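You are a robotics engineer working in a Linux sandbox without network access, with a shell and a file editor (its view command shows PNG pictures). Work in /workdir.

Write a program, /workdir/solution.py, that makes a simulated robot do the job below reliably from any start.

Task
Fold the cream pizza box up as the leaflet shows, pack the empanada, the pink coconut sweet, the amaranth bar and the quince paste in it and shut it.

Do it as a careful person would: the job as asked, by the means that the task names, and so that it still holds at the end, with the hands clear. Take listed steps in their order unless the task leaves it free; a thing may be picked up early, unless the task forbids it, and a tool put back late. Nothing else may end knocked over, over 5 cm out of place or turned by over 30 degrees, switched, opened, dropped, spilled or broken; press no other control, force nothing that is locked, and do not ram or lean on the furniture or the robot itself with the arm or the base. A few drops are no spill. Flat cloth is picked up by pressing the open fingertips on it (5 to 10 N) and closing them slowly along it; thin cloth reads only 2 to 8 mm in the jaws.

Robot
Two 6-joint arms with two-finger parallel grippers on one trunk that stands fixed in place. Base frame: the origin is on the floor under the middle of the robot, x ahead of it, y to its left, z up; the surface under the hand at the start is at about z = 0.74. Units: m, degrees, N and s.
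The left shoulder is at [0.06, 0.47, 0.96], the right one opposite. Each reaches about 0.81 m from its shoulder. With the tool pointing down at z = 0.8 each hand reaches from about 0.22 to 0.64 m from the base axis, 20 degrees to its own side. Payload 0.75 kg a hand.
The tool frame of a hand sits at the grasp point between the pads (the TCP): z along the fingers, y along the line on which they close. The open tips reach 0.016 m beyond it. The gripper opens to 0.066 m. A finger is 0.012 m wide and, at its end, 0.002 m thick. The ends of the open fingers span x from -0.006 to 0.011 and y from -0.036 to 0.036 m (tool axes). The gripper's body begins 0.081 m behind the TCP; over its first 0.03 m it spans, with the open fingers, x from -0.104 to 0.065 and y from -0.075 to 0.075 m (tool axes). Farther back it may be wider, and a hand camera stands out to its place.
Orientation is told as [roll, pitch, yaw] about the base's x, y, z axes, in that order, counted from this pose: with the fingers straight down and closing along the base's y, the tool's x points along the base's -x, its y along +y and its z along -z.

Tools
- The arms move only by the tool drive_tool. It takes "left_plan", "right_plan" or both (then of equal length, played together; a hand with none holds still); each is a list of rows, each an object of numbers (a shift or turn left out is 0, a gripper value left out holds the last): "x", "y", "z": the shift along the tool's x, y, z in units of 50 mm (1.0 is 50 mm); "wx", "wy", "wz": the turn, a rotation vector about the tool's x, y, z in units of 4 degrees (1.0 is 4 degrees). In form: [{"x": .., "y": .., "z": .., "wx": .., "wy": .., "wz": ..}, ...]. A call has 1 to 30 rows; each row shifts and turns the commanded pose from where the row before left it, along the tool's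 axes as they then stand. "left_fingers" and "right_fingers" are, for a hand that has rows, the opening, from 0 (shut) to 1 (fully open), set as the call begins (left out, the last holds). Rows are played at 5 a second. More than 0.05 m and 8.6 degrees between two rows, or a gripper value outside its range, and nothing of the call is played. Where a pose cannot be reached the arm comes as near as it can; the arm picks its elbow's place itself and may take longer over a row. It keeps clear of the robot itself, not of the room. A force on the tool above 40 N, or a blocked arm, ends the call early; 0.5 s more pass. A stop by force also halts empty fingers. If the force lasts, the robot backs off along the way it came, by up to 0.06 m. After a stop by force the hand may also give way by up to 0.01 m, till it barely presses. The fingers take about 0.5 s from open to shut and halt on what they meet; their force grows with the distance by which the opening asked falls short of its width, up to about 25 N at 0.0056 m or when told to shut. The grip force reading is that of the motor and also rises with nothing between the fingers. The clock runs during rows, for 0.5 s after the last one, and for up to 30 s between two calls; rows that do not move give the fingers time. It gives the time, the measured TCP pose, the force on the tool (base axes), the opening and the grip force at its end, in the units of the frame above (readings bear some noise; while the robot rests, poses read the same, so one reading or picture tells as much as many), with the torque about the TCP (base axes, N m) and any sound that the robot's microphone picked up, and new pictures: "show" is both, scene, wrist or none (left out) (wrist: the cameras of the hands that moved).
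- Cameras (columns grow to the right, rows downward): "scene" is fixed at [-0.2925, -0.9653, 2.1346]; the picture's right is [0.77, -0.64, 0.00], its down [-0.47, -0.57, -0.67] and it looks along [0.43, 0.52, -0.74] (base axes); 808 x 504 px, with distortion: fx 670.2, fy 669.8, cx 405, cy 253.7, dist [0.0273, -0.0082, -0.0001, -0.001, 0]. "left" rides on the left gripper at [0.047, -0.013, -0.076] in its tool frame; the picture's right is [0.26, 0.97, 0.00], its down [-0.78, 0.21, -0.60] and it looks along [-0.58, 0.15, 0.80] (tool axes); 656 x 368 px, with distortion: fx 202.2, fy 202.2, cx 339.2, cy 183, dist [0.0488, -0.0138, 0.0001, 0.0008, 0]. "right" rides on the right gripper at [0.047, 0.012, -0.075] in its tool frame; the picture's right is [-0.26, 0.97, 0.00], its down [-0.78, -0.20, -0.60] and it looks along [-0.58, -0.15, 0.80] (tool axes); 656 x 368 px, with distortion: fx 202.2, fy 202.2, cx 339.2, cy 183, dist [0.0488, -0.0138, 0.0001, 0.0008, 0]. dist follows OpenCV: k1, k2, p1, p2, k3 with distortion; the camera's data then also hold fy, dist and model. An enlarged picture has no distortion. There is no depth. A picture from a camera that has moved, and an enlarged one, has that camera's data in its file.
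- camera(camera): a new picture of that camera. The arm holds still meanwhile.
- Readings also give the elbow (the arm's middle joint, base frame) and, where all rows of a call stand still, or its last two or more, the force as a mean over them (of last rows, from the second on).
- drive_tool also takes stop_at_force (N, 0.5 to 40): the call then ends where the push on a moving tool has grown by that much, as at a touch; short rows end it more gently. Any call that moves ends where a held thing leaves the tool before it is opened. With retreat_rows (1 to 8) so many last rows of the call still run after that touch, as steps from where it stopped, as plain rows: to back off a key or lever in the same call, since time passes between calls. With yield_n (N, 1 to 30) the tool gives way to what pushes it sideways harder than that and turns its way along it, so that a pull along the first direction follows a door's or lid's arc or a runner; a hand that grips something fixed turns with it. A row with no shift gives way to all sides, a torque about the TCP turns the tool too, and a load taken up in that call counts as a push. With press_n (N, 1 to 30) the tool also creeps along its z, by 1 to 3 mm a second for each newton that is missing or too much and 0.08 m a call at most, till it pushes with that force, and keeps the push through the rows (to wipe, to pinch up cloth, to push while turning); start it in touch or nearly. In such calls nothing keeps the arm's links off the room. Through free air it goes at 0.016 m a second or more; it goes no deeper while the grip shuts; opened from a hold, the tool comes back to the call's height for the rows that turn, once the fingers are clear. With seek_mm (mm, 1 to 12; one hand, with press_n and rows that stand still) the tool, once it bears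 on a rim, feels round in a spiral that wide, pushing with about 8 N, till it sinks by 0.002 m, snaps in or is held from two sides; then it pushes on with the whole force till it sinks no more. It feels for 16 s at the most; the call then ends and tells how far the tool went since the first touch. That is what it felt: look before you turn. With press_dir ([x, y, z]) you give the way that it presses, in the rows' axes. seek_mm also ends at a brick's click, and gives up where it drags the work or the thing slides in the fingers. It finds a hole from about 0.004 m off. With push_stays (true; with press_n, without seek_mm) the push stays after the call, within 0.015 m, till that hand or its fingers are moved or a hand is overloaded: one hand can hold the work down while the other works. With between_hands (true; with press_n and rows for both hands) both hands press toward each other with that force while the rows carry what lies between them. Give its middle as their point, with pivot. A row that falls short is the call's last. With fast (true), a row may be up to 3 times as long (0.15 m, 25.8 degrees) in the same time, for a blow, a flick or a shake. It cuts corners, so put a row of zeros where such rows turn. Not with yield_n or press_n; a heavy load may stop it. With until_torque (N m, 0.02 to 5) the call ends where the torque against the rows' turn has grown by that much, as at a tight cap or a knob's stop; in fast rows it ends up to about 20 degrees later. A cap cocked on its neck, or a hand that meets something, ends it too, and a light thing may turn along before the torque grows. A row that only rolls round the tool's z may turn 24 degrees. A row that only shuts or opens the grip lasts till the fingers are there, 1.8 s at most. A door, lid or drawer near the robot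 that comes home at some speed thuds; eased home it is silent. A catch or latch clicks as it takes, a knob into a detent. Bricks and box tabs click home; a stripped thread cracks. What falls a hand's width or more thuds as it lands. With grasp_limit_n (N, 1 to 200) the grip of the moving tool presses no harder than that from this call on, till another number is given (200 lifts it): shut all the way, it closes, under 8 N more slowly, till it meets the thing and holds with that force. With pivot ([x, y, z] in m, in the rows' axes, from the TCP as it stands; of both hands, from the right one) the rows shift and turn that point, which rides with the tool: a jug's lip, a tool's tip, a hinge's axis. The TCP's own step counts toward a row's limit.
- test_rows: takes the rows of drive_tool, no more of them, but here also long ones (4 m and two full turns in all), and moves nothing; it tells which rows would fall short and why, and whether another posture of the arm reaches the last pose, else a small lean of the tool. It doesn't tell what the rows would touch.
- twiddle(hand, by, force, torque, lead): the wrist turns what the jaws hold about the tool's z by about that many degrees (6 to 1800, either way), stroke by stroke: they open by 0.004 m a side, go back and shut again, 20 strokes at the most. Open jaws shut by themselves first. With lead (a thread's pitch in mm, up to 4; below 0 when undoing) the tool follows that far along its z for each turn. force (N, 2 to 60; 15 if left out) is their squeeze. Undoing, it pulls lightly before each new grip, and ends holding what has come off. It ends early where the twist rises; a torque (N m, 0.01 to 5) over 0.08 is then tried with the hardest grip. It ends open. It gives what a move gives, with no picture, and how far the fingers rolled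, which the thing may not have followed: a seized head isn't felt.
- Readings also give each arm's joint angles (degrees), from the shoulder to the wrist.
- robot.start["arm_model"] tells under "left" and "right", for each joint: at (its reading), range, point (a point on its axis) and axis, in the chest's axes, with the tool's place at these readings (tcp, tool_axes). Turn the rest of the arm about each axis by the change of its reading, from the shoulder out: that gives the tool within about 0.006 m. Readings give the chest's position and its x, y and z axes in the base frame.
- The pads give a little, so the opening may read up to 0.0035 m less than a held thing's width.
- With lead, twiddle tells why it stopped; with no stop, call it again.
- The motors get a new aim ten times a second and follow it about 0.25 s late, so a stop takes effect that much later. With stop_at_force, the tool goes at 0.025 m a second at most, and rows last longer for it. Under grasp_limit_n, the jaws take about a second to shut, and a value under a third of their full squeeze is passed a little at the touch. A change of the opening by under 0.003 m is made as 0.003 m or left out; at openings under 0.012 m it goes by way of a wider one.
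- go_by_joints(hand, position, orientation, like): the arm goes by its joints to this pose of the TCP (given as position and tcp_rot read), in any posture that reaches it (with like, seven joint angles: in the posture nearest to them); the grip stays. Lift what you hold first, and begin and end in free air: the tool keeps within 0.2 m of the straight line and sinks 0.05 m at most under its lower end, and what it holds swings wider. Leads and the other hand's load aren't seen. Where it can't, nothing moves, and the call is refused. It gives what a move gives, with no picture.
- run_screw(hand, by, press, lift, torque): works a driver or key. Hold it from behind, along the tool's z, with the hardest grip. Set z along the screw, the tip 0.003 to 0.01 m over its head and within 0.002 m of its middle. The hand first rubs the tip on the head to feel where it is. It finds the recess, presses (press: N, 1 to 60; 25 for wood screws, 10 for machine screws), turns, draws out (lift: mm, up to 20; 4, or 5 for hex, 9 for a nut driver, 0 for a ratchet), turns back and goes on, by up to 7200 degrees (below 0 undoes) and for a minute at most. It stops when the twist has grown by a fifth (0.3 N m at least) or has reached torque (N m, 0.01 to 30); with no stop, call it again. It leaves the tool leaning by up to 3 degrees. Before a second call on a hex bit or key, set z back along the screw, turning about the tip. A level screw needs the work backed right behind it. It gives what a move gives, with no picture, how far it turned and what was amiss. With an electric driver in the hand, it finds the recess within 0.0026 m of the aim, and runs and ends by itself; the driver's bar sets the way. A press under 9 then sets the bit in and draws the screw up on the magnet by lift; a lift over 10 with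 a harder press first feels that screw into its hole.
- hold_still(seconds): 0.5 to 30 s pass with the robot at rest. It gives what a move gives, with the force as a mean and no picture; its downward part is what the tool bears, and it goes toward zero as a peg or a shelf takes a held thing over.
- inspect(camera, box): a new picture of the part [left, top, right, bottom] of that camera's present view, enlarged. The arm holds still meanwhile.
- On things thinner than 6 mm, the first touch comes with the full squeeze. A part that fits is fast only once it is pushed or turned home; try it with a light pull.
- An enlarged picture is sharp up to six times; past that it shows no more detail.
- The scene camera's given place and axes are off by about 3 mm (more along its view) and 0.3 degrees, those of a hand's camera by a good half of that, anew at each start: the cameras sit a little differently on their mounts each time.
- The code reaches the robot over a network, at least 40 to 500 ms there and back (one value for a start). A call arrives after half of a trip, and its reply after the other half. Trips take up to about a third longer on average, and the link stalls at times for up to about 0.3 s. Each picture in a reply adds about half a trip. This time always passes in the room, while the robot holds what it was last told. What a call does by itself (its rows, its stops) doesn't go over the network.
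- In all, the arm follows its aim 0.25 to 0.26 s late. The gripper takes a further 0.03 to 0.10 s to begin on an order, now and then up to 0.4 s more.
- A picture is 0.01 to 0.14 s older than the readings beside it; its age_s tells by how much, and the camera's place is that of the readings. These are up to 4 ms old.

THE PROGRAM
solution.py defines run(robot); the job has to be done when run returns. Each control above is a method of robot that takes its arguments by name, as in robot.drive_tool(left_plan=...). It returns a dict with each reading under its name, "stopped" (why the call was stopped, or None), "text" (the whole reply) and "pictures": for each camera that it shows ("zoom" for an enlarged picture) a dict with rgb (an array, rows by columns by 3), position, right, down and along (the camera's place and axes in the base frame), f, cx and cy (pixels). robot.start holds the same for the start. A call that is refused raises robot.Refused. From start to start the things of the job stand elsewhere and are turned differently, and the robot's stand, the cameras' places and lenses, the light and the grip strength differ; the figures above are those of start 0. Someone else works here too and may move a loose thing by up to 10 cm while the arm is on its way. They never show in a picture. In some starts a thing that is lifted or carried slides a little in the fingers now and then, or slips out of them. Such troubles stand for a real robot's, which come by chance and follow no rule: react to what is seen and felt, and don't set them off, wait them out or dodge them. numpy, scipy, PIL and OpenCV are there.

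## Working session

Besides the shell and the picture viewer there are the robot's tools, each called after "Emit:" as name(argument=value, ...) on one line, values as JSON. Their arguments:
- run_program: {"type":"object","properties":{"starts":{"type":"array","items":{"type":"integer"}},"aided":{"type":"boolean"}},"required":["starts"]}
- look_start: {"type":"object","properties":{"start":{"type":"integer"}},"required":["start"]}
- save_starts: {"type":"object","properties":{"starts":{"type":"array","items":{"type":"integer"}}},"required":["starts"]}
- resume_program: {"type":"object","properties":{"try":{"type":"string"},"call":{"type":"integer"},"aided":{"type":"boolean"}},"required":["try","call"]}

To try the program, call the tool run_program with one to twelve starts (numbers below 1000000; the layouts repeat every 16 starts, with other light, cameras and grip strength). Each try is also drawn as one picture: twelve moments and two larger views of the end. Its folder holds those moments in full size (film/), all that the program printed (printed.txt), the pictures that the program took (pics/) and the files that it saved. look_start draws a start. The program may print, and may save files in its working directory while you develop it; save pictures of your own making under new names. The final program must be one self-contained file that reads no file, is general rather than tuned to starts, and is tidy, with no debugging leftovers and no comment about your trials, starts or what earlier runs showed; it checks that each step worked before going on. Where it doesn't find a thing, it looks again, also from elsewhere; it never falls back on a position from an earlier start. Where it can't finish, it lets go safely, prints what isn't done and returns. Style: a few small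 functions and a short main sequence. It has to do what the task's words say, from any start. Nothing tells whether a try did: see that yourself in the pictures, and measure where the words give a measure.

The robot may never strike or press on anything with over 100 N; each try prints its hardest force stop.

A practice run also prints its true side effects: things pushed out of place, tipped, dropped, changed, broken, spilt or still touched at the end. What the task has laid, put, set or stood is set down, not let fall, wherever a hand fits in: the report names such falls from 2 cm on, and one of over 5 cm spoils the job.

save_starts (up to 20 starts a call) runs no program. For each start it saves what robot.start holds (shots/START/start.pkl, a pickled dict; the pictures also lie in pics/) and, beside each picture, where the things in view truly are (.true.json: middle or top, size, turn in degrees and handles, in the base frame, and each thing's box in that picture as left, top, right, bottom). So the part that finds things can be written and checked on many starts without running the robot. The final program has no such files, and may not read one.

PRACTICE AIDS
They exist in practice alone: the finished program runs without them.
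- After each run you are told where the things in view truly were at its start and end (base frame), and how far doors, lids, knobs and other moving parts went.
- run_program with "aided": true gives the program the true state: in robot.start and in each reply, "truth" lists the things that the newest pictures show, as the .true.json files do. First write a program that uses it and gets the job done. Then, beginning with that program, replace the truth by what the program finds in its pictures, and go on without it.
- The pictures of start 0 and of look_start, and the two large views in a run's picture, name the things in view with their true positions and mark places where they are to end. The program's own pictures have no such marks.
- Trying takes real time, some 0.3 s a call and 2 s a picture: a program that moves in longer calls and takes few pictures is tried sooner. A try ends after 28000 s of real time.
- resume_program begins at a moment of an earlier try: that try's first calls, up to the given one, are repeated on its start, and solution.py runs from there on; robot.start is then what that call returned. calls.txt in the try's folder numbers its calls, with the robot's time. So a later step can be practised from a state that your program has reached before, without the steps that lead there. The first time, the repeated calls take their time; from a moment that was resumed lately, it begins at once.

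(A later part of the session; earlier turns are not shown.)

```bash
cd /workdir && cat src/6_fold.py
```

```text
# ---------------------------------------------------------------- ways of bending card

PAD_SLOPE = 4.7
# The blank's centre of weight, and spots to drag it by: u, v, and the radius at which its friction then seems to act.
BALANCE = np.array([0, 75])
SPOTS = [(0, 190, 280), (0, 225, 280), (0, 318, 230)] + [
    (s * u, v, radius) for s in (-1, 1) for u, v, radius in ((106, -112, 180), (106, 108, 180), (98, 232, 220))]
# Rolling the front wall over: the hand's lean and opening, the outer tip's x and z, and the downward push.
ROLL = [(33, 45, 5, 36, 3), (18, 42, 7, 36, 6), (8, 37, 8, 33, 10), (2, 33, 8, 28, 12), (0, 28, 7, 23, 13),
        (0, 23, 5, 22, 10), (0, 20, 3.5, 22, 7), (0, 15, 3, 22, 5)]
LOCKED = {'front wall': 90, 'wall top': 88, 'inner wall': 92, 'left side': 89, 'right side': 89,
          'left front ear': 90, 'right front ear': 90}
SPRUNG = {'front wall': 48, 'wall top': 15, 'inner wall': 87, 'left side': 84, 'right side': 84,
          'left front ear': 78, 'right front ear': 78}


def crease(box, name, v=None):
    """Frame on the table under a panel's crease, with x pointing outward over the flat panel."""
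    _, point, out, _ = PANELS[name]
    return box.T @ pose([point[0], point[1] if v is None else v, 0], turn(Z, out))


def length(name):
    _, point, out, outline = PANELS[name]
    return 48.4 if name == 'inner wall' else ((np.array(outline) - point) @ cs(out)).max()


def face(r, angle):
    """The point (x, z) on the outer face of a raised panel, r from its crease."""
    return r * cs(angle) + 1.5 * cs(angle - 90) + [0, 1.5]


def finger(H, x, z, lean, side, half, pitch=0, y=0):
    """Tool pose with one fingertip at (x, y, z) of the crease frame H: the outer one if half, which is half
    the opening, is positive. The wrist leans outward; side is 1 for the tool's y to point outward."""
    R = turn(Y, lean) @ turn(X, pitch) @ turn(Z, -90 * side) @ DOWN
    return H @ pose(np.array([x, y, z]) - R @ (TIP + [0, side * half, 0]), R)


def sprung_back(angle):
    return 0.62 * (angle - 11)


def hold(arm, box, v, force, opening=60, lean=25, z=3):
    """Press both fingertips on the box's middle line."""
    at = lambda above: post(box.T, 0, v, z + above, 90 * arm.side, lean)
    approach(arm, box, lambda: at(10), 120, grip=opening, limit=200)
    arm.move([at(4), at(0)], step=3)
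    arm.move(at(0), push=-force * Z)


def dragged(T, spot, target):
    """Where the box comes to lie when a spot on it is dragged to a target."""
    lever = spot[:2] - BALANCE
    for point in np.linspace(apply(T, np.r_[spot[:2], 0]), target, 5)[1:]:
        step = apply(inv(T), point) - np.r_[spot[:2], 0]
        angle = np.degrees((lever[0] * step[1] - lever[1] * step[0]) / (lever @ lever + spot[2] ** 2))
        T = T @ pose(step) @ about(np.r_[spot[:2], 0], Z, angle)
    return T


def plan_drag(arm, box, place):
    """The spot and the target of the drag that does most to bring the box to a place, within the free part of the table."""
    def excess(T):
        x, y, _ = apply(T, rim).T
        return np.array([x[y < 350].max() - 585, -140 - y.min(), y.max() - 520, 350 - apply(T, np.r_[BALANCE, 0])[0]])

    def cost(drag):
        spot, start, target = drag
        ends, T = np.array([start, target]), dragged(box.T, spot, target)
        awkward = [np.linalg.norm((ends - arm.pivots[1])[:, :2], axis=1).max() - 590, np.abs(ends[:, 0] - 435).max() - 125,
                   *(excess(T) - allowed)]
        shift, angle = gap(T, place)
        return shift + 0.5 * angle ** 2 + 3 * angle + 0.03 * np.linalg.norm(target - start) + 20 * max(0, *awkward)

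    frames = box.frames()
    rim = np.array([apply(inv(box.T) @ frame, point) for frame, point in zip(frames[EDGES[0]], EDGES[1])])
    allowed, drags = np.max([excess(box.T), excess(place), np.zeros(4)], axis=0), []
    for spot in np.array(SPOTS + [(0, v * arm.side, 330) for v in (-35, 0, 25)]):
        start, end = (apply(T, np.r_[spot[:2], 0]) for T in (box.T, place))
        if frames[panel_at(spot)][2, 2] > 0.998:
            steps = [np.r_[far * cs(way), 0] for far in (15, 35, 70, 120) for way in range(0, 360, 30)]
            drags += [(spot, start, start + step) for step in steps + [end - start, (place - box.T)[:3, 3]]]
    spot, _, target = min(drags, key=cost)
    return spot, target


def bring(arm, box, place, play=(8, 4)):
    """Slide the box to a place under the shut fingertips, if it is not there."""
    at = lambda point, z: post(on_table(*point[:2]), 0, 0, z, 90 * arm.side, 25)
    for _ in range(14):
        if (gap(box.T, place) < play).all():
            return
        park(arm.other)
        spot, target = plan_drag(arm, box, place)
        approach(arm, box, lambda: at(apply(box.T, np.r_[spot[:2], 0]), 13), 120, grip=0, limit=200)
        start, aim = apply(box.T, np.r_[spot[:2], 0]), target
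        arm.move([at(start, 7), at(start, 3)], step=3)
        arm.move(at(start, 3), push=-18 * Z)
        offset = start - arm.T[:3, 3]
        for _ in range(2):
            arm.move(at(aim, 3), step=10, push=-18 * Z, rest=1)
            reached = np.r_[(arm.T[:3, 3] + offset)[:2], TABLE]
            aim = aim + np.clip(target - reached, -10, 10)
        box.T = dragged(box.T, spot, reached)
        arm.move(up(arm.T, 30))
        arm.move(up(arm.goal, 70), grip=66)
        inspect(arm, box)
    require((gap(box.T, place) < np.multiply(play, 2)).all(), 'the box does not slide to its working place')


def crimp(arm, box, name, again, side, v=None, most=40, pitch=0):
    """Give a low panel a bend with one hand: the inner finger holds the card down, the outer one brings it up.
    Where a flat panel has slipped from it before, the outer finger dips by another amount."""
    start, size = np.clip(box[name], 0, 50), length(name)
    dip, limit = ((0.3, 1.3, -0.5)[again % 3], 12) if start < 4 else (0, 10)
    edge, roll = face(size, start), np.interp(start, [0, 6, 35, 55], [-2.4, -2, 0, 17])
    anchor = np.array([max(edge[0] - (61 - (edge[1] - 3) * cs(roll)[1]) / cs(roll)[0], -45), 3.0])
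    on_pad = max((edge - anchor) @ cs(roll + 90), 0)

    def jaws(angle):
        """The roll and the opening that keep the panel's edge at the same place on the pad."""
        d = face(size, angle) - anchor
        roll = bearing(d) - np.degrees(np.arcsin(on_pad / np.linalg.norm(d)))
        return roll, d @ cs(roll) - on_pad * np.tan(np.radians(PAD_SLOPE))

    def at(roll, opening, above=0):
        z = 3 + above + 2 * max(cs(roll)[1], 0) + 6 * abs(cs(pitch)[1])
        return finger(crease(box, name, v), anchor[0], z, dip - roll, side, -opening / 2, pitch)

    end, double = start, name == 'inner wall'
    while end < (80 if double or start > 4 else 36) and jaws(end + 2)[0] < most:
        end += 2
    push, squeeze = -(22 if start < 15 else 19) * Z, np.interp(on_pad, [4, 15], [14, 6])
    approach(arm, box, lambda: at(roll, 66, edge[1] + 10), 100, grip=66, limit=limit)
    arm.move([at(roll, 66, 10), at(roll, 66, 4), at(roll, 66)], step=6)
    arm.move(at(roll, 66), push=push)
    for angle in np.linspace(start, end, int(np.ceil((end - start) / 18)) + 1):
        roll, opening = jaws(angle)
        arm.move(at(roll, opening - 2), rate=4, push=push, grip=opening - squeeze, rest=5 * (angle == start))
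    if end > 40:
        arm.wait(2)
    rest = max(sprung_back(end), start)
    for angle in np.linspace(end, rest + 6, int(np.ceil((end - rest) / 26)) + 1)[1:]:
        roll, opening = jaws(angle)
        arm.move(at(roll, opening - 1), rate=4, push=-8 * Z, grip=opening - 1)
    arm.move(at(roll, opening, 4), grip=opening + 3, rest=1)
    opening = min(opening + 10, 66)
    free = at(roll, opening, 5) @ pose([0, 0, -on_pad - 12])
    arm.move([at(roll, opening, 5), free, up(free, 30)], step=12, grip=opening)
    box.expect(name, max(rest - 10 * double, start), 7)
    arm.move(pose((80 if double else -80) * crease(box, name)[:3, 0]) @ up(arm.goal, max(TABLE + 100 - arm.goal[2, 3], 0)))
    inspect(arm, box, 100)


def sweep(arm, box, name, side, end, seconds, v=None, lean=15, pitch=0):
    """Bring a raised panel over with the pad of the outer finger, while the other hand holds the box."""
    def tip(angle):
        return face(length(name), angle) - np.interp(angle, [12, 25, 50], [9, 12, 8]) * cs(max(angle, 90 - lean - PAD_SLOPE))

    at = lambda p: finger(crease(box, name, v), *p, lean, side, 22.5, pitch)
    first = lambda: np.maximum(tip(box[name]), [-99, 2.5])
    reached = lambda: bearing(np.maximum(apply(inv(crease(box, name, v)), arm.tip(side))[::2] - [0, 1.5], [-99, 0])) + 2
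    approach(arm, box, lambda: at(first() + [9, 25]), grip=45)
    arm.move([at(first() + [8, 1]), at(first())], step=6)
    angles = np.arange(min(box[name] + 5, end - 15, 125), min(end - 14, 126), 5)
    arm.move([at(tip(angle)) for angle in angles], step=10)
    aim = angles[-1]
    for child, (parent, *_) in PANELS.items():
        if parent == name:
            box.expect(child, -8, 5, 5)
    for _ in range(6):
        box.expect(name, reached(), 6)
        look(arm, box)
        if reached() > end - 2:
            break
        aim = min(aim + 0.7 * (end - reached()), end + 25)
        arm.move(at(tip(aim)), step=3)
    arm.wait(seconds)
    back = 0.55 * end - 5
    arm.move([at(tip(angle)) for angle in np.linspace(aim, back, 8)[1:]] + [at(tip(back) + [6, 25])], step=10)
    box.expect(name, sprung_back(end) + 3, 8)
    inspect(arm, box)


def turn_ear(arm, box, wall, end, r):
    """Sweep an ear inward with the tip of the outer finger, low down so that its side wall stays upright.
    The left hand does the back ears and the right hand the front ones."""
    su, sv = (-1 if wall == 'left' else 1), arm.side
    side, ear = f'{wall} side', f'{wall} {"back" if sv > 0 else "front"} ear'

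    def at(angle, out=0, z=7):
        c, s = cs(angle)
        return post(box.T, su * (62.5 - r * s + 2 * c + out), sv * (89.2 + r * c + 2 * s), z, sv * 90, 20)

    splay = lambda: (r + 12) * max(-cs(box[ear])[1], 0)
    out = lambda: 47 * cs(box[side])[0] + splay() + 9
    approach(arm, box, lambda: at(0, out(), 60), grip=40)
    arm.move([at(0, out(), 25), at(0, 8 + splay())], step=12)
    arm.move([at(angle) for angle in np.linspace(0, end, 19)], step=10)
    arm.wait(4)
    arm.move([at(angle) for angle in np.linspace(end, 60, 6)[1:]] + [at(55, 0, 65)], step=12)
    box.expect(ear, 70, 12)
    box.expect(side, doubt=4)
    arm.move(post(box.T, -su * 5, sv * 90, 90, sv * 90, 20))
    inspect(arm, box)


def nudge(arm, box, wall):
    """Push a side wall in until its ears stand on the floor of the box."""
    at = lambda out, z: post(box.T, (-1 if wall == 'left' else 1) * (63 + out), -52, z, -90, 20)
    approach(arm, box, lambda: at(22, 65), 90, grip=40)
    arm.move([at(22, 38), at(-7, 38)], step=8, rest=2)
    arm.move([at(16, 38), at(16, 70)], step=12)
    box.expect(f'{wall} side', doubt=4)


def pinch_ear(arm, box, wall, end):
    """Straddle a side wall and squeeze its back ear against it."""
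    su, ear = (-1 if wall == 'left' else 1), f'{wall} back ear'

    def at(angle, opening=46, back=0, z=8):
        c, s = cs(angle)
        return post(box.T, su * (81.5 - 36 * s + 1.5 * c + opening / 2), 89.2 + 36 * c + 1.5 * s + back, z, 90, 20)

    approach(arm, box, lambda: at(box[ear], 46, 22, 62), 100, grip=46, limit=8)
    arm.move([at(box[ear], 46, 14, 30), at(box[ear], 46, 9)], step=12)
    arm.move([at(angle) for angle in np.linspace(box[ear], 115, 7)], step=10)
    for angle in (128, 142, end):
        opening = 1.5 + cs(angle) @ [-1.5, 36]
        arm.move(at(angle, opening), step=4, grip=opening - 2, rest=1)
    arm.wait(4)
    arm.move([at(angle) for angle in np.linspace(end - 15, 75, 6)] + [at(75, 46, 10, 65)], step=12, grip=46)
    box.expect(ear, sprung_back(end), 9)
    inspect(arm, box, 100)


def curl_front(arm, box):
    """Give the front wall a first bend, then curl the inner wall back over it."""
    def tip(angle):
        wall = np.interp(angle, [30, 70, 105, 130], [16, 26, 26, 14])
        top = wall + np.interp(angle, [25, 60], [2, 11])
        edge = 49.1 * cs(wall) + 6.8 * cs(top) + face(48.4, top + angle)
        return edge - 15 * cs(max(top + angle, 78 - PAD_SLOPE))

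    at = lambda p, lean=12: finger(crease(box, 'front wall'), *p, lean, -1, 20)
    approach(arm, box, lambda: at((114, 30), 33), grip=40, limit=200)
    start = box['inner wall']
    arm.move([at((110, 2.5), 33), at((66, 2.5), 33)], step=8)
    arm.move([at(face(66, angle), 33) for angle in range(8, 41, 8)], step=8, rest=5)
    arm.move([at(face(68, 14), 33), at(tip(start) + [4, -3])], step=8)
    arm.move([at(tip(angle)) for angle in np.arange(start + 5, 151, 5)], step=8)
    arm.wait(15)
    arm.move([at(tip(angle)) for angle in np.linspace(150, 90, 6)[1:]] + [at((75, 55)), at((85, 75))], step=10)
    box.expect('front wall', 11, 5)
    box.expect('wall top', 0, 2)
    box.expect('inner wall', 85, 12)
    inspect(arm, box, 120)


def roll_front(arm, box):
    """Raise the front wall, then pinch the inner wall down behind the ears. The hand keeps its hold."""
    def tip(angle):
        return face(56, angle) - np.interp(angle, [12, 25, 50, 80], [7, 12, 12, 13]) * cs(max(angle, 55))

    H = lambda: crease(box, 'front wall')
    at = lambda p, lean, y=52, opening=66: finger(H(), *p, lean, -1, opening / 2, 0, y)
    first = lambda: np.maximum(tip(box['front wall']), [0, 2])
    approach(arm, box, lambda: at(first() + [36, 40], 30, 0), 120, grip=66, limit=12)
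    inward = -H()[:3, 0]
    arm.move([at(first() + [16, 0], 30, 0), at(first(), 30, 0)], step=6)
    arm.move([at(tip(angle), 30, 0) for angle in np.linspace(box['front wall'], 84, 18)[1:]], step=8, push=0.7 * inward)
    arm.wait(10)
    arm.move([at(tip(65), 30, 0), at(face(43, 42), 40, 0), at(face(43, 42), 40), at(face(34, 42), 42)], step=8)
    arm.move([at(face(34, angle), 42) for angle in (55, 68, 78, 85)], step=6, push=inward)
    for rows, out in ((ROLL, 0), (ROLL[2:], 3), (ROLL[2:], 5)):
        lag = np.zeros(2)
        for lean, opening, x, z, force in rows:
            spot = np.array([x + out * (opening > 25), z])
            arm.move(at(spot + lag, lean, opening=opening), step=4, rate=3, grip=opening - 1, limit=200, push=-force * Z, rest=1)
            lag = np.clip(lag + 0.5 * (spot - apply(inv(H()), arm.tip(-1))[::2]), [-6, -9], 6)
        arm.move(at((1.5 + lag[0] / 2, 18), 0, opening=8), grip=0, push=-6 * Z, rest=6)
        if arm.width < 12:
            break
    require(arm.width < 12, 'the inner wall does not come down')
    arm.move(at((1.5 + lag[0] / 2, 14), -4, opening=8), grip=0, limit=12, push=-10 * Z, rest=3)
    for name, angle in LOCKED.items():
        box.expect(name, angle, 2)
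    box.expect('wall top', 58, 5)
    box.expect('inner wall', 121, 5)


def press_front(left, right, box):
    """Press on the wall top until the tabs click into their slots, while the right hand pinches the wall."""
    at = lambda z, u=-66, v=-82: post(box.T, u, v, z, 155, 34, 55)
    left.move(up(left.goal, 70))
    approach(left, box, lambda: at(75, -70, 20), 90, grip=0, limit=200)
    left.move(at(62), step=15)
    left.move(at(53), step=4)
    with suppress(Mishap):
        for force, helping, limit in ((12, 14, 10), (22, 0, 0), (28, 0, 0), (33, 20, 16), (35, 25, 20), (38, 0, 0), (43, 0, 0)):
            if not clicked(left):
                left.move(at(50), push=-force * Z, rest=2)
            if helping and not clicked(left):
                right.move(right.goal, grip=0, limit=limit, push=-helping * Z, rest=2)
    if clicked(left):
        left.move(at(50), push=-25 * Z)
        level_front(right, box)
    left.move(at(51), push=-8 * Z)
    left.move([at(58), at(64, -70, -40), at(80, -70, 20)], step=12)
    require(clicked(left), 'the tabs of the inner wall are not in their slots')


def level_front(arm, box):
    """Let go of the front wall and press its top down level."""
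    top = pose(3 * box.T[:3, 1]) @ up(arm.T, TABLE + 53 - apply(arm.T, TIP)[2])
    arm.move(arm.T, grip=30, limit=200, rest=2)
    arm.move(up(top, 12))
    arm.move(up(top, 12), grip=0, rest=2)
    arm.move(top, step=4)
    for force in (14, 21, 24, 12):
        arm.move(up(top, -1), push=-force * Z, rest=2)
    arm.move([up(top, 12), pose(-15 * box.T[:3, 1]) @ up(top, 25)], step=12)


def clicked(arm):
    return 'click' in arm.heard + arm.other.heard


def on_lid(wall, lid, r, out=1.5):
    """The point (v, z) that is r along the lid from its crease and out from its outer face."""
    return [86.7, 1.5] + 48.9 * cs(wall) + r * cs(wall + lid) + out * cs(wall + lid - 90)


def lift_lid(arm, box, end=62):
    """Pinch the lid's flap and lift it until the back wall keeps a bend."""
    def at(wall, r=15, out=1):
        angle = wall + box['flap'] + np.interp(wall, [0, end], [2, -4])
        return finger(box.T @ pose(R=turn(Z, 90)), *(on_lid(wall, 0, 163.4 + out, 0) + r * cs(angle)), 90 - angle, 1, 0)

    start = max(box['back wall'], 0)
    approach(arm, box, lambda: at(start, 55, 0), grip=36, limit=200)
    arm.move(at(start, 15, 0), step=12)
    arm.move(at(start, 15, 0), grip=0, rest=3)
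    arm.move([at(wall) for wall in np.arange(start + 2, end + 1, 2)], step=15)
    arm.wait(5)
    arm.move([at(wall) for wall in np.linspace(end, 26, 8)[1:]], step=15)
    arm.move(at(26), grip=40, rest=1)
    arm.move(at(26, 65))
    box.expect('back wall', 21, 4)
    box.expect('lid', 1, 2)
    box.expect('flap', doubt=3)
    inspect(arm, box)


def behind_lid(box, u, wall, lid=0, r=None):
    """Tool pose with the shut fingers on the outside of the lid."""
    lean = np.interp(wall, [50, 90], [43, 35])
    r = r or np.interp(wall + lid, [60, 90, 120], [141, 110, 80])
    v, z = on_lid(wall, lid, r, 1.5 + (163.4 - r) * np.tan(np.radians(max(104 - lean - wall, 0))))
    return post(box.T, u, v + 6 * cs(lean)[0], z - 12 * cs(lean)[1], 90, lean)


def raise_lid(arm, box, u):
    """Reach under the half-raised lid and stand it and the back wall up."""
    start = lambda: box['back wall'] + 0.7 * box['lid'] + 4
    away = lambda v, z: pose(box.T[:3, :3] @ [0, v, z]) @ behind_lid(box, u, start() - 3)
    approach(arm, box, lambda: away(60, 20), 210, grip=0, limit=200)
    arm.move([away(40, 0), away(0, 0)], step=12)
    arm.move([behind_lid(box, u, wall) for wall in np.arange(start(), 91, 2)], step=15)


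def prop_lid(arm, box):
    """Bend the back wall so far that the lid stays half open."""
    raise_lid(arm, box, 0)
    arm.move([behind_lid(box, 0, 90, lid, 110) for lid in range(3, 22, 3)], step=15)
    arm.wait(15)
    path = [behind_lid(box, 0, wall) for wall in range(90, 47, -6)]
    arm.move(path + [pose(40 * box.T[:3, 1]) @ path[-1]], step=15)
    box.expect('back wall', 43, 5)
    box.expect('lid', 6, 4)
    inspect(arm, box, 210)


def swing_lid(left, right, box):
    """Bring the lid over until its flap hangs above the front wall."""
    hold(right, box, -82, 15, lean=38, z=50)
    raise_lid(left, box, 20)
    left.move([behind_lid(box, 20, 90, lid) for lid in range(3, 64, 3)], step=15)
    right.move([right.T @ pose([0, 0, -20]), pose(-60 * box.T[:3, 1]) @ right.T @ pose([0, 0, -30])])
    left.move([behind_lid(box, 20, 90, lid) for lid in (66, 69)], step=15)
    box.expect('back wall', 90, 1.5)
    box.expect('lid', 66, 3)


def tuck_lid(left, right, box):
    """Straddle the lid's front corner, squeeze the flap in behind the front wall and press the lid home."""
    def corner(lid, fold, above=0, opening=None, shift=(0, 0)):
        """The pose and the opening with one tip on the lid and the other on the face of the flap."""
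        top = on_lid(90, lid, 128.4, 1.5 + above)
        d = top - (on_lid(90, lid, 163.4, 0) + 27 * cs(90 + lid + fold) + 1.5 * cs(lid + fold))
        opening = opening or np.linalg.norm(d)
        v, z = top + shift
        return finger(box.T @ pose(R=turn(Z, -90)), -v, z + 1, bearing(d), -1, -opening / 2), opening

    behind = lambda v, z: post(box.T, 0, v + 5.4, z, 90, 25)
    on_box = lambda T, point: apply(inv(box.T) @ T, point)[1:]
    approach(right, box, lambda: corner(68, box['flap'] + 28, 14, 66)[0], 180, grip=66, limit=200)
    flap, shift = box['flap'], np.zeros(2)
    right.move(corner(72, flap + 20, 0, 66)[0], step=5)
    left.move([up(left.goal, 20), behind(110, 75), behind(102, 22)], grip=60)
    left.move(behind(87.5, 22), step=4)
    right.move(corner(72, flap - 12, 0, 66)[0], step=5)
    for fold in [*np.linspace(flap, 108, 6), 108, 108]:
        T, opening = corner(72, fold, shift=shift)
        right.move(T, step=4, grip=opening, rest=1)
        slid = max(on_box(left.T, TIP + 6 * X)[0] - 88.2, 0)
        miss = on_box(corner(72, fold)[0], TIP) + [slid, 0] - on_box(right.T, TIP)
        shift = np.clip(shift + [0.7, 0.4] * miss, [-25, -5], [25, 5])
    right.move(corner(79, 103, shift=shift)[0], step=4, rest=1)
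    right.move(corner(79, 72, 0, 52, shift * [0.5, 1])[0], step=4, grip=52)
    right.move(corner(80, 72, 0, 66, shift * [0, 1])[0], step=4, grip=66)
    right.move(corner(91, 62, 0, 66)[0], step=4, push=-6 * Z, rest=2)
    left.move([behind(105, 22), behind(120, 120)])
```

```bash
cd /workdir && cat src/8_main.py src/dev.py
```

```text
# ---------------------------------------------------------------- the steps

SIDES_PLACE, FRONT_PLACE, ROLL_PLACE, LID_PLACE = on_table(400, 125), on_table(385, 45), on_table(385, 20), on_table(395, -45)


def bend(box, name, least, action, tries=3):
    """Work on a panel until it is seen to stand at the least angle; action is told how often it has failed."""
    for failures in range(tries):
        if box[name] >= least:
            return
        box.working = [name]
        action(failures)
    require(box[name] >= least, f'the {name} does not stay folded')


def calibrate_left(left, right, box):
    park(right)
    calibrate(left, box, 30, 4)
    bring(left, box, SIDES_PLACE, (25, 8))
    calibrate(left, box, 30)


def calibrate_right(left, right, box):
    bring(left, box, SIDES_PLACE)
    park(left)
    calibrate(right, box, 0.7)
    right.calibrated, before = False, box.copy()
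    require(look(left, box) and gap(box.T, before.T)[0] < 6, 'the blank has been moved')
    right.calibrated = True
    box.adopt(before)


def fold_sides(left, right, box):
    bring(left, box, SIDES_PLACE)
    park(right)
    bend(box, 'right side', 8, lambda again: crimp(left, box, 'right side', again, 1, 55))
    bend(box, 'left side', 8, lambda again: crimp(left, box, 'left side', again, -1, 30))
    bring(left, box, SIDES_PLACE, (13, 4))
    left.travel(post(box.T, -20, 130, 100, 90, 10, -90))
    hold(right, box, -65, 22)
    bend(box, 'left side', 74, lambda again: sweep(left, box, 'left side', -1, 139 + 4 * again, 25, 58, 8, 8))
    bend(box, 'right side', 74, lambda again: sweep(left, box, 'right side', 1, 139 + 4 * again, 25, 60, 15, -17))
    for wall in ('left', 'right'):
        bend(box, f'{wall} back ear', 50, lambda _: turn_ear(left, box, wall, 135, 38))


def fold_front_ears(left, right, box):
    bring(left, box, FRONT_PLACE)
    hold(left, box, 42, 15)
    for wall in ('left', 'right'):
        box.expect(f'{wall} back ear', 68, 6)
    bend(box, 'inner wall', 22, lambda again: crimp(right, box, 'inner wall', again, -1, most=38, pitch=12), 6)
    for wall in ('left', 'right'):
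        bend(box, f'{wall} front ear', 68, lambda again: turn_ear(right, box, wall, 135 + 5 * again, 42))
        nudge(right, box, wall)
    hold(left, box, 42, 24, 24)
    bend(box, 'inner wall', 68, lambda _: curl_front(right, box))


def fold_front(left, right, box):
    if clicked(left):
        return
    bring(left, box, ROLL_PLACE)
    hold(left, box, 42, 24, 24)
    try:
        roll_front(right, box)
        press_front(left, right, box)
    finally:
        for name, angle in (LOCKED if clicked(left) else SPRUNG).items():
            box.expect(name, angle, *((0.7, 0) if clicked(left) else (6, 2)))


def fold_back_ears(left, right, box):
    bring(left, box, ROLL_PLACE, (20, 6))
    left.travel(post(box.T, -40, 160, 100, 90, 20), 90)
    hold(right, box, -8, 20, lean=32)
    for wall in ('left', 'right'):
        bend(box, f'{wall} back ear', 82, lambda again: pinch_ear(left, box, wall, 150 + 5 * again))


def fold_lid_panels(left, right, box):
    bring(left, box, LID_PLACE)
    park(right)
    bend(box, 'right wing', 8, lambda again: crimp(left, box, 'right wing', again, 1, 240))
    bend(box, 'flap', 8, lambda again: crimp(left, box, 'flap', again, 1))
    bend(box, 'left wing', 8, lambda again: crimp(left, box, 'left wing', again, -1, 240))
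    bring(left, box, LID_PLACE, (13, 4))
    left.travel(post(box.T, 0, 300, 100, 90, 10))
    hold(right, box, 146, 27, 66, 33)
    bend(box, 'left wing', 89, lambda again: sweep(left, box, 'left wing', 1, 155 + 5 * again, 5, 248, 8, 4))
    bend(box, 'right wing', 89, lambda again: sweep(left, box, 'right wing', -1, 155 + 5 * again, 5, 245, 15, -15))
    bend(box, 'flap', 48, lambda again: sweep(left, box, 'flap', 1, 104 + 5 * again, 10))
    left.travel(post(box.T, 0, 300, 100, 90, 10))


def open_lid(left, right, box):
    if box['back wall'] < 5:
        bring(left, box, LID_PLACE, (18, 6))
        left.travel(post(box.T, 0, 300, 100, 90, 10))
    hold(right, box, 10, 15, lean=28)
    bend(box, 'back wall', 14, lambda _: lift_lid(left, box))
    bend(box, 'back wall', 35, lambda _: prop_lid(left, box))
    inspect(right, box)


def pack(left, right, box):
    park(left)
    right.travel(post(box.T, 0, -70, 150, -90, 18, 90), grip=66)
    inspect(right, box)
    if not box.contents:
        bring(right, box, LID_PLACE, (30, 10))
    for food in FOODS:
        if food.name not in box.contents:
            pack_one(right, box, food)
    for food in missing(right, box, FOODS):
        pack_one(right, box, food)


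def shut(left, right, box):
    box.working = ['back wall', 'lid']
    if box['back wall'] + box['lid'] < 150:
        swing_lid(left, right, box)
        tuck_lid(left, right, box)
    else:
        hold(right, box, -45, 8, z=52)
    right.move(up(right.T, 120), step=12)
    for name, angle in (('back wall', 88), ('lid', 92), ('flap', 86)):
        box.expect(name, angle, 4)
    right.wait(10)
    inspect(right, box)
    require(box['back wall'] > 82 and box['back wall'] + box['lid'] > 175, 'the lid does not stay shut')


STEPS = [(calibrate_left, 'bringing the blank within reach'), (calibrate_right, 'calibrating both arms'),
         (fold_sides, 'the side walls and back ears'), (fold_front_ears, 'the front ears'), (fold_front, 'the front wall'),
         (fold_back_ears, 'squaring the back ears'), (fold_lid_panels, 'the wings and the flap'), (open_lid, 'the back wall'),
         (pack, 'packing'), (shut, 'shutting the lid')]


def withdraw(left, right):
    """Let go, draw both hands back along their fingers and park them."""
    for arm in (left, right):
        with suppress(Mishap):
            arm.move(arm.T, grip=arm.width + 20, limit=200, rest=2)
            arm.move(arm.T @ pose([0, 0, -50]), step=10)
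    for arm in (left, right):
        with suppress(Mishap):
            park(arm)


def attempt(step, left, right, box):
    """Do a step; after a mishap let go, look afresh and try again."""
    for failures in range(4):
        try:
            if failures and step is not calibrate_left:
                find(left, box)
            step(left, right, box)
            return True
        except Mishap as mishap:
            print(f'{step.__name__}: {mishap}')
            withdraw(left, right)
    return False


def run(robot):
    left, right = Arm(robot, 'left'), Arm(robot, 'right')
    left.other, right.other = right, left
    box = Box(on_table(430, 100))
    for done, (step, _) in enumerate(STEPS):
        if not attempt(step, left, right, box):
            return print('Not done: ' + '; '.join(words for _, words in STEPS[done:]))
    withdraw(left, right)
    print('The box is folded, packed and shut.')




# ================================================================ development hooks
import os, pickle, sys, time
np.set_printoptions(precision=1, suppress=True, linewidth=250)
LOG = open('log.txt', 'a')
def log(*a): print(*a, file=LOG, flush=True)
SH = dict(zip(NAMES, '- FW WT IW BW LID LF SL FL BL WL SR FR BR WR'.split()))
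D = dict(truth={}, fresh=set(), G=None, n=0, time=0, T=None, said=np.zeros(len(NAMES)))
RESCUE, RESCUE_FOOD, STOP, MISHAPS = False, False, None, 3
def tname(n): return 'cream pizza box ' + {'flap': 'lid flap', 'left wing': 'left lid wing', 'right wing': 'right lid wing'}.get(n, n)
def where(skip=('look', 'perceive', 'confirm', 'approach', 'inspect', 'bend', '<lambda>', 'run', 'call', 'play', 'move', 'travel', 'send', 'dump', 'note', 'wait')):
    f, out = sys._getframe(1), []
    while f:
        c = f.f_code.co_name
        if f.f_code.co_filename == where.__code__.co_filename and c not in skip and not c.startswith('dev_'):
            k = f.f_locals.get('name', f.f_locals.get('wall', '')) if len(out) == 0 else ''
            out.append(c + (':' + SH.get(k, k)[:4] if isinstance(k, str) and k else ''))
        f = f.f_back
    return out[0] if out else ''
class Spy:
    def __init__(s, robot): s.robot, s.start, s.Refused = robot, robot.start, robot.Refused; s.note(robot.start)
    def note(s, r):
        D['time'] = r.get('time', D['time']); D['reply'] = r
        T = {t['name']: t for t in r.get('truth', [])}
        D['truth'].update(T); D['fresh'] |= set(T)
        if 'cream pizza box' in T:
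            b = T['cream pizza box']; yaw = np.radians(b['yaw'])
            A, B = [(0, 0)], [b['centre'][:2]]
            for n, p in {'left side': (-81.5, 0), 'right side': (81.5, 0), 'front wall': (0, -86.5), 'back wall': (0, 86.7)}.items():
                if tname(n) in T: A.append(p); B.append(T[tname(n)]['pivot'][:2])
            A, B = np.array(A), 1000 * np.array(B); a, c = A - A.mean(0), B - B.mean(0)
            if len(A) > 2: yaw = np.clip(np.arctan2((a[:, 0] * c[:, 1] - a[:, 1] * c[:, 0]).sum(), (a * c).sum()), yaw - .0087, yaw + .0087)
            R = turn(Z, np.degrees(yaw)); D['T'] = pose(np.r_[B.mean(0) - R[:2, :2] @ A.mean(0), TABLE], R)
        if r.get('stopped'): log('  STOP', where(), r['stopped'][:70])
        for l in r.get('text', '').split('\n'):
            if 'heard' in l or 'short' in l: log('  TEXT', D['time'], l[:160])
    def __getattr__(s, n):
        def dev_call(**k):
            try: r = getattr(s.robot, n)(**k)
            except s.Refused as e: log('  REFUSED', where(), str(e)[:200]); raise
            s.note(r); return r
        return dev_call
def true_angles(): return np.array([D['truth'].get(tname(n), {}).get('now', 0.) for n in NAMES])
def said(every=False):
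    A = true_angles(); s = ' '.join('%s%d' % (SH[n], round(a)) for n, a, o in zip(NAMES, A, D['said']) if abs(a - o) > 2.5 or every and abs(a) > 2)
    D['said'] = np.where(np.abs(A - D['said']) > 2.5, A, D['said']); return s
TRACE = open('trace.txt', 'a')
call0 = Arm.call
def dev_traced(arm, control, **k):
    out = call0(arm, control, **k); r = D['reply']; f = sys._getframe(1)
    while f.f_code.co_name in ('call', 'play', 'move', 'travel', 'send', 'wait', 'dev_traced'): f = f.f_back
    s = '%6.1f %s:%d %s%s' % (r['time'], where(), f.f_lineno, arm.hand[0], {'drive_tool': len(k.get(arm.hand + '_plan', [])), 'go_by_joints': 'J'}.get(control, 'W'))
    if D['T'] is not None and D['G'] is not None:
        B = inv(D['G'] @ D['T']); I = lambda v: ','.join('%.0f' % x for x in v); P = lambda v: '%.0f,%.0f,%.1f' % tuple(v)
        A = true_angles(); old = D.get('traced', 0 * A); D['traced'] = np.where(np.abs(A - old) > 1, A, old); b = np.r_[D['T'][:2, 3], heading(D['T'])]
        s += ' +[%s] -[%s] w%.1f g%.0f F[%s]' % (P(apply(B, arm.tip(1))), P(apply(B, arm.tip(-1))), arm.width, r[arm.hand + '_grasp_force'], I(r[arm.hand + '_ft_force']))
        s += ' |F|%.0f/%.0f ' % tuple(np.linalg.norm(r[a.hand + '_ft_force']) for a in (arm, arm.other))
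        s += ' '.join('%s%d' % (SH[n], round(a)) for n, a, o in zip(NAMES, A, old) if abs(a - o) > 1)
        if np.abs((b - D.get('box', 0 * b)) / [1.5, 1.5, 1]).max() > 1: s += ' box' + I(b); D['box'] = b
    print(s, out[:40], file=TRACE, flush=True); return out
Arm.call = dev_traced
view0 = Arm.view
def dev_view(arm):
    p = arm.robot.camera(camera=arm.hand)['pictures'][arm.hand]; C = arm.T @ inv(arm.fk(arm.q))
    v = View(p, arm.gains, C, arm.mount); D.setdefault('views', []).append(((p, arm.gains, C, arm.mount), arm.hand, arm.q, arm.width)); return v
Arm.view = dev_view
def dump(kind, **k):
    os.makedirs('data', exist_ok=True); D['n'] += 1
    pickle.dump(dict(k, views=D['views'], true=D['T'], G=D['G'], A=true_angles(), fresh=np.array([tname(n) in D['fresh'] for n in NAMES]), truth=D['truth'], tag=where()), open('data/%03d_%s.pkl' % (D['n'], kind), 'wb'))
perceive0 = perceive
def dev_look(arm, real):
    D['views'], D['fresh'] = [], set(); prior = real.copy()
    found, box = perceive0(arm, real); ok = found > 0.35
    dump('look', prior=prior.__dict__, args=((), {}))
    if D['T'] is None: log(D['n'], where(), '%.2f' % found); return found, box
    T, A = D['G'] @ D['T'], true_angles(); fresh = np.array([tname(n) in D['fresh'] for n in NAMES])
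    e, da = untwist(inv(T) @ box.T)[[0, 1, 5]], (box.angles - A) * fresh
    bad = not ok or np.abs(e / [3, 3, 1.7]).max() > 1 or np.abs(da).max() > 6
    moved = untwist(inv(prior.T) @ T)[[0, 1, 5]]; s = said()
    if bad or s or np.abs(moved / [5, 5, 2.5]).max() > 1:
        log(D['n'], where(), s, *(['moved %s' % moved.round().astype(int)] if np.abs(moved / [5, 5, 2.5]).max() > 1 else []),
            *(['| OFF' if ok else '| LOST %.2f' % found, e.round().astype(int), *['%s%+d' % (SH[n], d) for n, d in zip(NAMES, da) if abs(d) > 6]] if bad else []))
    return found, box
perceive = dev_look
locate0 = locate
def true_food(food):
    t = D['truth'].get(food.name)
    return None if t is None else D['G'] @ pose([1000 * t['centre'][0], 1000 * t['centre'][1], 1000 * t['foot_top_z'][0]], turn(Z, t['yaw']))
def dev_locate(view, food, near, reach):
    D['views'] = D['views'][-1:]; score, _ = spot(view, food, near, reach); T = locate0(view, food, near, reach); R = true_food(food)
    dump('food', food=food.name, near=near, reach=reach)
    if R is None: log(D['n'], where(), food.name[:4], '%.2f' % score, None if T is None else T[:3, 3].round()); return T
    e = None if T is None else untwist(inv(R) @ T)[[0, 1, 2, 5]]
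    if e is not None: e[3] = (e[3] + 90) % 180 - 90 if food.symmetry > 1 else 0
    if (e is None) != (where() == 'packed' and np.abs(apply(inv(D['G'] @ D['T']), R[:3, 3])).max() > 80) or e is not None and np.abs(e / [4, 4, 4, 6]).max() > 1 or where() == 'packed' and score > .2: log(D['n'], where(), food.name[:4], '%.2f' % score, None if e is None else e.round().astype(int), apply(inv(D['G'] @ D['T']), R[:3, 3]).round().astype(int), round(heading(R)))
    return R if RESCUE_FOOD and food.name in D['fresh'] and (e is None or np.abs(e / [5, 8, 4, 8]).max() > 1) else T
locate = dev_locate
take0, put0 = take, put
def dev_take(arm, *a): T = take0(arm, *a); log('  BLOCKED' if T is None else '  width %.1f z %.1f' % (arm.width, apply(T, TIP)[2] - TABLE)); return T
take = dev_take
calibrate0 = calibrate
def dev_calibrate(arm, box, play, *a):
    D['views'] = []; before = box.T
    try: calibrate0(arm, box, play, *a)
    finally:
        dump('cal', before=before, play=play, start={k: v for k, v in arm.robot.start.items() if k != 'truth'})
        if D['T'] is not None and play > 5: D['G'] = box.T @ inv(D['T'])
        log('cal', arm.hand, arm.offsets, untwist(arm.mount), *([untwist(inv(D['T']) @ box.T)[[0, 1, 5]]] if D['T'] is not None else []))
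calibrate = dev_calibrate
def zoom(robot, box, half=130):
    c = D['scene']; v = apply(box.T, [0, 0, 20]) / 1000 - c['position']; z = v @ c['along']
    u, w, h = c['cx'] + c['f'] * (v @ c['right']) / z, c['cy'] + c['f'] * (v @ c['down']) / z, c['f'] * half / 1000 / z
    robot.inspect(camera='scene', box=[int(max(0, u - h * 1.6)), int(max(0, w - h)), int(min(808, u + h * 1.6)), int(min(504, w + h))])
def mark(name, left, right, box):
    left.robot.camera(camera='scene'); r = left.robot.hold_still(seconds=0.5)
    log('MARK', name, r['time'], *([D['T'][:2, 3].round(), round(heading(D['T'])), said(True)] if D['T'] is not None else []), time.strftime('%M:%S'))
    state = dict(name=name, arms=[{k: v for k, v in a.__dict__.items() if k not in ('robot', 'other')} for a in (left, right)], box=box.__dict__, D={k: v for k, v in D.items() if k not in ('views', 'reply')})
    pickle.dump(state, open('/workdir/tmp/marks/%.1f_%.4f.pkl' % (r['time'], r['left_position'][0]), 'wb'))
def resumed(robot):
    s = robot.start
    off = lambda f: abs(float(f.split('_')[0]) - s['time']) + 1000 * abs(float(f.split('_')[1][:-4]) - s['left_position'][0])
    f = min(os.listdir('/workdir/tmp/marks'), key=off); assert off(f) < 1.5, f
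    m = pickle.load(open('/workdir/tmp/marks/' + f, 'rb')); D.update(m['D'])
    left, right, box = Arm.__new__(Arm), Arm.__new__(Arm), Box(np.eye(4)); box.__dict__.update(m['box'])
    for a, b, d in zip((left, right), (right, left), m['arms']): a.__dict__.update(dict(calibrated=True), **d, robot=robot, other=b)
    return left, right, box, m['name']
def run(robot):
    robot = Spy(robot); names = [s.__name__ for s, _ in STEPS]; first = 0
    if robot.start['time'] > 0:
        left, right, box, name = resumed(robot); first = names.index(name) + 1
    else:
        left, right = Arm(robot, 'left'), Arm(robot, 'right'); left.other, right.other = right, left
        box = Box(on_table(430, 100)); D['scene'] = {k: v for k, v in robot.start['pictures']['scene'].items() if k != 'rgb'}
    def dev_step(step):
        def dev_wrapped(*a):
            try: step(*a)
            except Mishap as e:
                import traceback
                zoom(robot, box); robot.camera(camera='scene')
                log('MISHAP', e, '<'.join('%s:%d' % (f.name, f.lineno) for f in traceback.extract_tb(e.__traceback__)[:0:-1] if f.name not in ('require', '<lambda>') and f.name[:4] != 'dev_'), said(True))
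                D['mishaps'] = D.get('mishaps', 0) + 1
                if D['mishaps'] > MISHAPS: raise StopIteration
                raise
        dev_wrapped.__name__ = step.__name__
        if step.__name__ == 'calibrate_left': globals()['calibrate_left'] = dev_wrapped
        return dev_wrapped
    for step, _ in STEPS[first:]:
        try:
            if not attempt(dev_step(step), left, right, box): return log('FAILED', step.__name__)
        except StopIteration: return log('FAILED', step.__name__)
        mark(step.__name__, left, right, box)
        if step.__name__ == STOP: break
    else: withdraw(left, right); robot.camera(camera='scene'); log('END', said(True))
    zoom(robot, box)
```

```bash
cd /workdir && cat tr.sh; echo; for s in 73 70 72; do echo "== $s"; grep -E 'press_front|level_front' runs/075_start$s/trace.txt | cut -c1-190; done
```

```text
#!/bin/bash
# tr.sh RUNDIR regex
grep -E "$2" /workdir/runs/$1/trace.txt | awk '!/ lJ | rJ /' | sed -E 's/^ *[0-9.]+ [a-z_]+//; s/stopped in row.*/STOP/; s/ \|F\|[0-9]+\// H/' | cut -c1-140

== 73
 716.9 press_front:1053 l4 +[-14,41,74.5] -[10,42,74.5] w24.0 g0 F[-2,2,-7] |F|7/20  
 717.8 press_front:732 l1 +[-14,42,75.8] -[10,42,75.7] w24.0 g0 F[-2,1,-9] |F|9/24  
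 721.2 press_front:732 l11 +[-71,18,79.1] -[-71,18,79.1] w0.0 g26 F[6,-12,-5] |F|14/20  
 724.1 press_front:736 l1 +[-72,19,78.8] -[-72,19,78.8] w0.0 g25 F[4,-12,-5] |F|14/17  
 726.1 press_front:1055 l7 +[-65,-80,64.6] -[-65,-80,64.6] w0.0 g25 F[-3,15,3] |F|15/15  
 727.4 press_front:1056 l3 +[-66,-82,56.4] -[-66,-82,56.4] w0.0 g24 F[2,-4,4] |F|6/14  
 728.6 press_front:1060 l3 +[-66,-82,55.4] -[-66,-82,55.4] w0.0 g25 F[0,-0,13] |F|13/12  
 729.9 press_front:1062 r3 +[49,-80,11.3] -[49,-89,11.9] w9.0 g10 F[-4,-2,11] |F|12/13 WT60 IW119 
 731.1 press_front:1060 l3 +[-66,-82,54.9] -[-66,-82,54.9] w0.0 g25 F[4,-6,19] |F|21/11 WT63 IW117 
 732.4 press_front:1060 l3 +[-66,-81,54.3] -[-66,-81,54.3] w0.0 g25 F[7,-13,22] |F|27/14 WT71 IW109 
 733.6 press_front:1060 l3 +[-66,-81,53.8] -[-66,-81,53.8] w0.0 g25 F[6,-12,26] |F|29/10 WT76 IW104 
 734.9 press_front:1062 r3 +[49,-80,9.3] -[49,-89,9.9] w8.7 g16 F[-1,-0,13] |F|13/30 WT79 IW101 SL89 SR89 
 735.7 press_front:1064 l1 +[-66,-81,53.2] -[-66,-81,53.2] w0.0 g25 F[3,-2,21] |F|21/15  
 736.6 level_front:1074 r3 +[48,-73,3.6] -[48,-103,6.0] w29.7 g0 F[-12,-14,1] |F|19/2 FW90 WT78 stopped in row 2 (right hand): the force
== 70
 672.2 press_front:1053 l4 +[-14,41,73.9] -[10,41,74.0] w24.0 g0 F[-1,-1,-6] |F|6/15  
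 673.0 press_front:732 l1 +[-13,41,76.0] -[11,41,76.1] w24.0 g0 F[-1,0,-7] |F|7/15  
 676.0 press_front:732 l11 +[-69,21,76.8] -[-69,21,76.8] w0.0 g25 F[6,-10,-5] |F|13/15  
 677.8 press_front:736 l1 +[-69,21,77.1] -[-69,21,77.1] w0.0 g25 F[3,-10,-5] |F|11/15 WT60 
 679.8 press_front:1055 l7 +[-64,-81,65.3] -[-64,-81,65.3] w0.0 g25 F[-3,13,2] |F|14/15  
 681.0 press_front:1056 l3 +[-65,-82,55.8] -[-65,-82,55.8] w0.0 g25 F[0,-2,3] |F|4/15  
 682.2 press_front:1060 l3 +[-65,-82,55.4] -[-65,-82,55.4] w0.0 g25 F[-1,-3,15] |F|15/13 IW119 
 683.4 press_front:1062 r3 +[52,-80,16.7] -[52,-89,17.3] w9.0 g10 F[-5,-8,13] |F|16/14  
 684.5 press_front:1060 l3 +[-65,-82,54.8] -[-65,-82,54.8] w0.0 g25 F[3,-7,20] |F|21/13 WT66 IW114 SL88 SR88 
 685.7 press_front:1060 l3 +[-65,-81,53.8] -[-65,-81,53.8] w0.0 g25 F[6,-15,26] |F|30/12 WT79 IW101 
 686.9 press_front:1060 l3 +[-65,-81,53.7] -[-65,-81,53.7] w0.0 g25 F[5,-9,27] |F|29/12  
 687.7 press_front:1064 l1 +[-65,-81,53.7] -[-65,-81,53.7] w0.0 g24 F[2,-1,22] |F|22/13 IW100 
 688.9 level_front:1074 r3 +[49,-71,4.5] -[49,-101,6.8] w30.1 g0 F[-9,-11,-1] |F|14/23  
 690.3 level_front:1075 r3 +[51,-65,65.4] -[51,-95,67.3] w30.1 g0 F[4,5,-6] |F|9/23  
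 691.7 level_front:1076 r3 +[51,-79,68.5] -[51,-79,68.5] w0.0 g25 F[4,6,-4] |F|8/23  
 692.9 level_front:1077 r3 +[51,-80,52.9] -[51,-80,52.9] w0.0 g25 F[3,3,6] |F|7/22  
 694.1 level_front:1079 r3 +[51,-79,50.5] -[51,-79,50.5] w0.0 g25 F[11,12,15] |F|22/21 WT82 IW98 
 695.3 level_front:1079 r3 +[51,-80,50.3] -[51,-80,50.3] w0.0 g27 F[8,8,22] |F|25/22  
 696.5 level_front:1079 r3 +[51,-80,50.2] -[51,-80,50.2] w0.0 g26 F[6,7,24] |F|25/22 WT84 IW97 
 697.6 level_front:1079 r3 +[51,-80,50.7] -[51,-80,50.7] w0.0 g26 F[-11,-12,11] |F|20/23  
 699.0 level_front:1080 r4 +[52,-94,78.9] -[52,-94,78.9] w0.0 g26 F[14,18,-2] |F|23/24  
 699.8 press_front:1066 l1 +[-65,-81,53.2] -[-65,-81,53.2] w0.0 g25 F[6,-13,5] |F|15/21  
 702.6 press_front:1067 l11 +[-68,17,82.7] -[-68,17,82.7] w0.0 g25 F[4,-11,-5] |F|13/19 WT82 box375,21,-1 
== 72
 663.9 press_front:1053 l4 +[-14,39,74.5] -[10,39,74.5] w23.8 g0 F[-2,1,-6] |F|7/10  
 664.7 press_front:732 l1 +[-13,39,76.4] -[11,39,76.3] w23.8 g0 F[-3,2,-8] |F|8/10  
 667.7 press_front:732 l11 +[-69,19,77.3] -[-69,19,77.3] w0.0 g17 F[5,-12,-6] |F|14/10  
 669.6 press_front:736 l1 +[-70,19,77.8] -[-70,19,77.8] w0.0 g17 F[3,-12,-6] |F|14/11  
 671.6 press_front:1055 l7 +[-65,-82,64.6] -[-65,-82,64.6] w0.0 g18 F[-3,16,3] |F|16/10  
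 672.8 press_front:1056 l3 +[-65,-83,56.5] -[-65,-83,56.5] w0.0 g18 F[2,-5,4] |F|7/11  
 674.0 press_front:1060 l3 +[-65,-82,54.8] -[-65,-82,54.8] w0.0 g18 F[-1,5,11] |F|12/9  
 675.2 press_front:1062 r3 +[47,-81,10.7] -[47,-90,11.4] w9.0 g11 F[-5,-4,12] |F|14/12 WT60 IW119 
 676.4 press_front:1060 l3 +[-65,-82,54.4] -[-65,-82,54.4] w0.0 g17 F[4,-12,20] |F|23/11 WT63 IW117 
 677.5 press_front:1060 l3 +[-66,-82,54.2] -[-66,-82,54.2] w0.0 g18 F[6,-15,24] |F|29/12 WT69 IW111 
 678.7 press_front:1060 l3 +[-65,-82,53.7] -[-65,-82,53.7] w0.0 g17 F[6,-9,26] |F|28/10 WT75 IW105 
 680.1 press_front:1062 r3 +[47,-81,8.8] -[47,-90,9.5] w9.0 g14 F[3,4,15] |F|16/28 WT79 IW101 SL89 SR89 
 680.9 press_front:1064 l1 +[-65,-82,52.9] -[-65,-82,52.9] w0.0 g17 F[5,-4,19] |F|20/16  
 682.1 level_front:1074 r3 +[47,-73,3.1] -[47,-102,5.5] w28.8 g0 F[4,1,7] |F|8/21  
 683.5 level_front:1075 r4 +[46,-67,63.4] -[46,-96,65.5] w30.0 g0 F[0,0,-6] |F|6/22  
 684.9 level_front:1076 r3 +[46,-81,66.7] -[46,-81,66.7] w0.0 g18 F[0,-0,-6] |F|6/22  
 686.0 level_front:1077 r3 +[46,-81,52.9] -[46,-81,52.9] w0.0 g17 F[3,3,8] |F|9/21  
 687.3 level_front:1079 r3 +[46,-81,52.8] -[46,-81,52.8] w0.0 g18 F[4,3,16] |F|17/21 WT82 IW99 
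 688.5 level_front:1079 r3 +[46,-82,52.4] -[46,-82,52.4] w0.0 g18 F[3,4,20] |F|21/20 WT85 IW95 box390,26,0 
 689.7 level_front:1079 r3 +[46,-81,52.0] -[46,-81,52.0] w0.0 g18 F[1,-1,24] |F|24/20 WT89 IW91 
 690.9 level_front:1079 r3 +[46,-81,51.8] -[46,-81,51.8] w0.0 g17 F[11,12,17] |F|23/22  
 692.5 level_front:1080 r5 +[46,-97,76.2] -[46,-97,76.2] w0.0 g17 F[17,19,-3] |F|25/22  
 693.2 press_front:1066 l1 +[-65,-81,52.7] -[-65,-81,52.7] w0.0 g17 F[5,-14,3] |F|15/23 WT88 
 696.1 press_front:1067 l11 +[-68,15,82.8] -[-68,15,82.8] w0.0 g17 F[4,-12,-5] |F|14/21 FW89 
```

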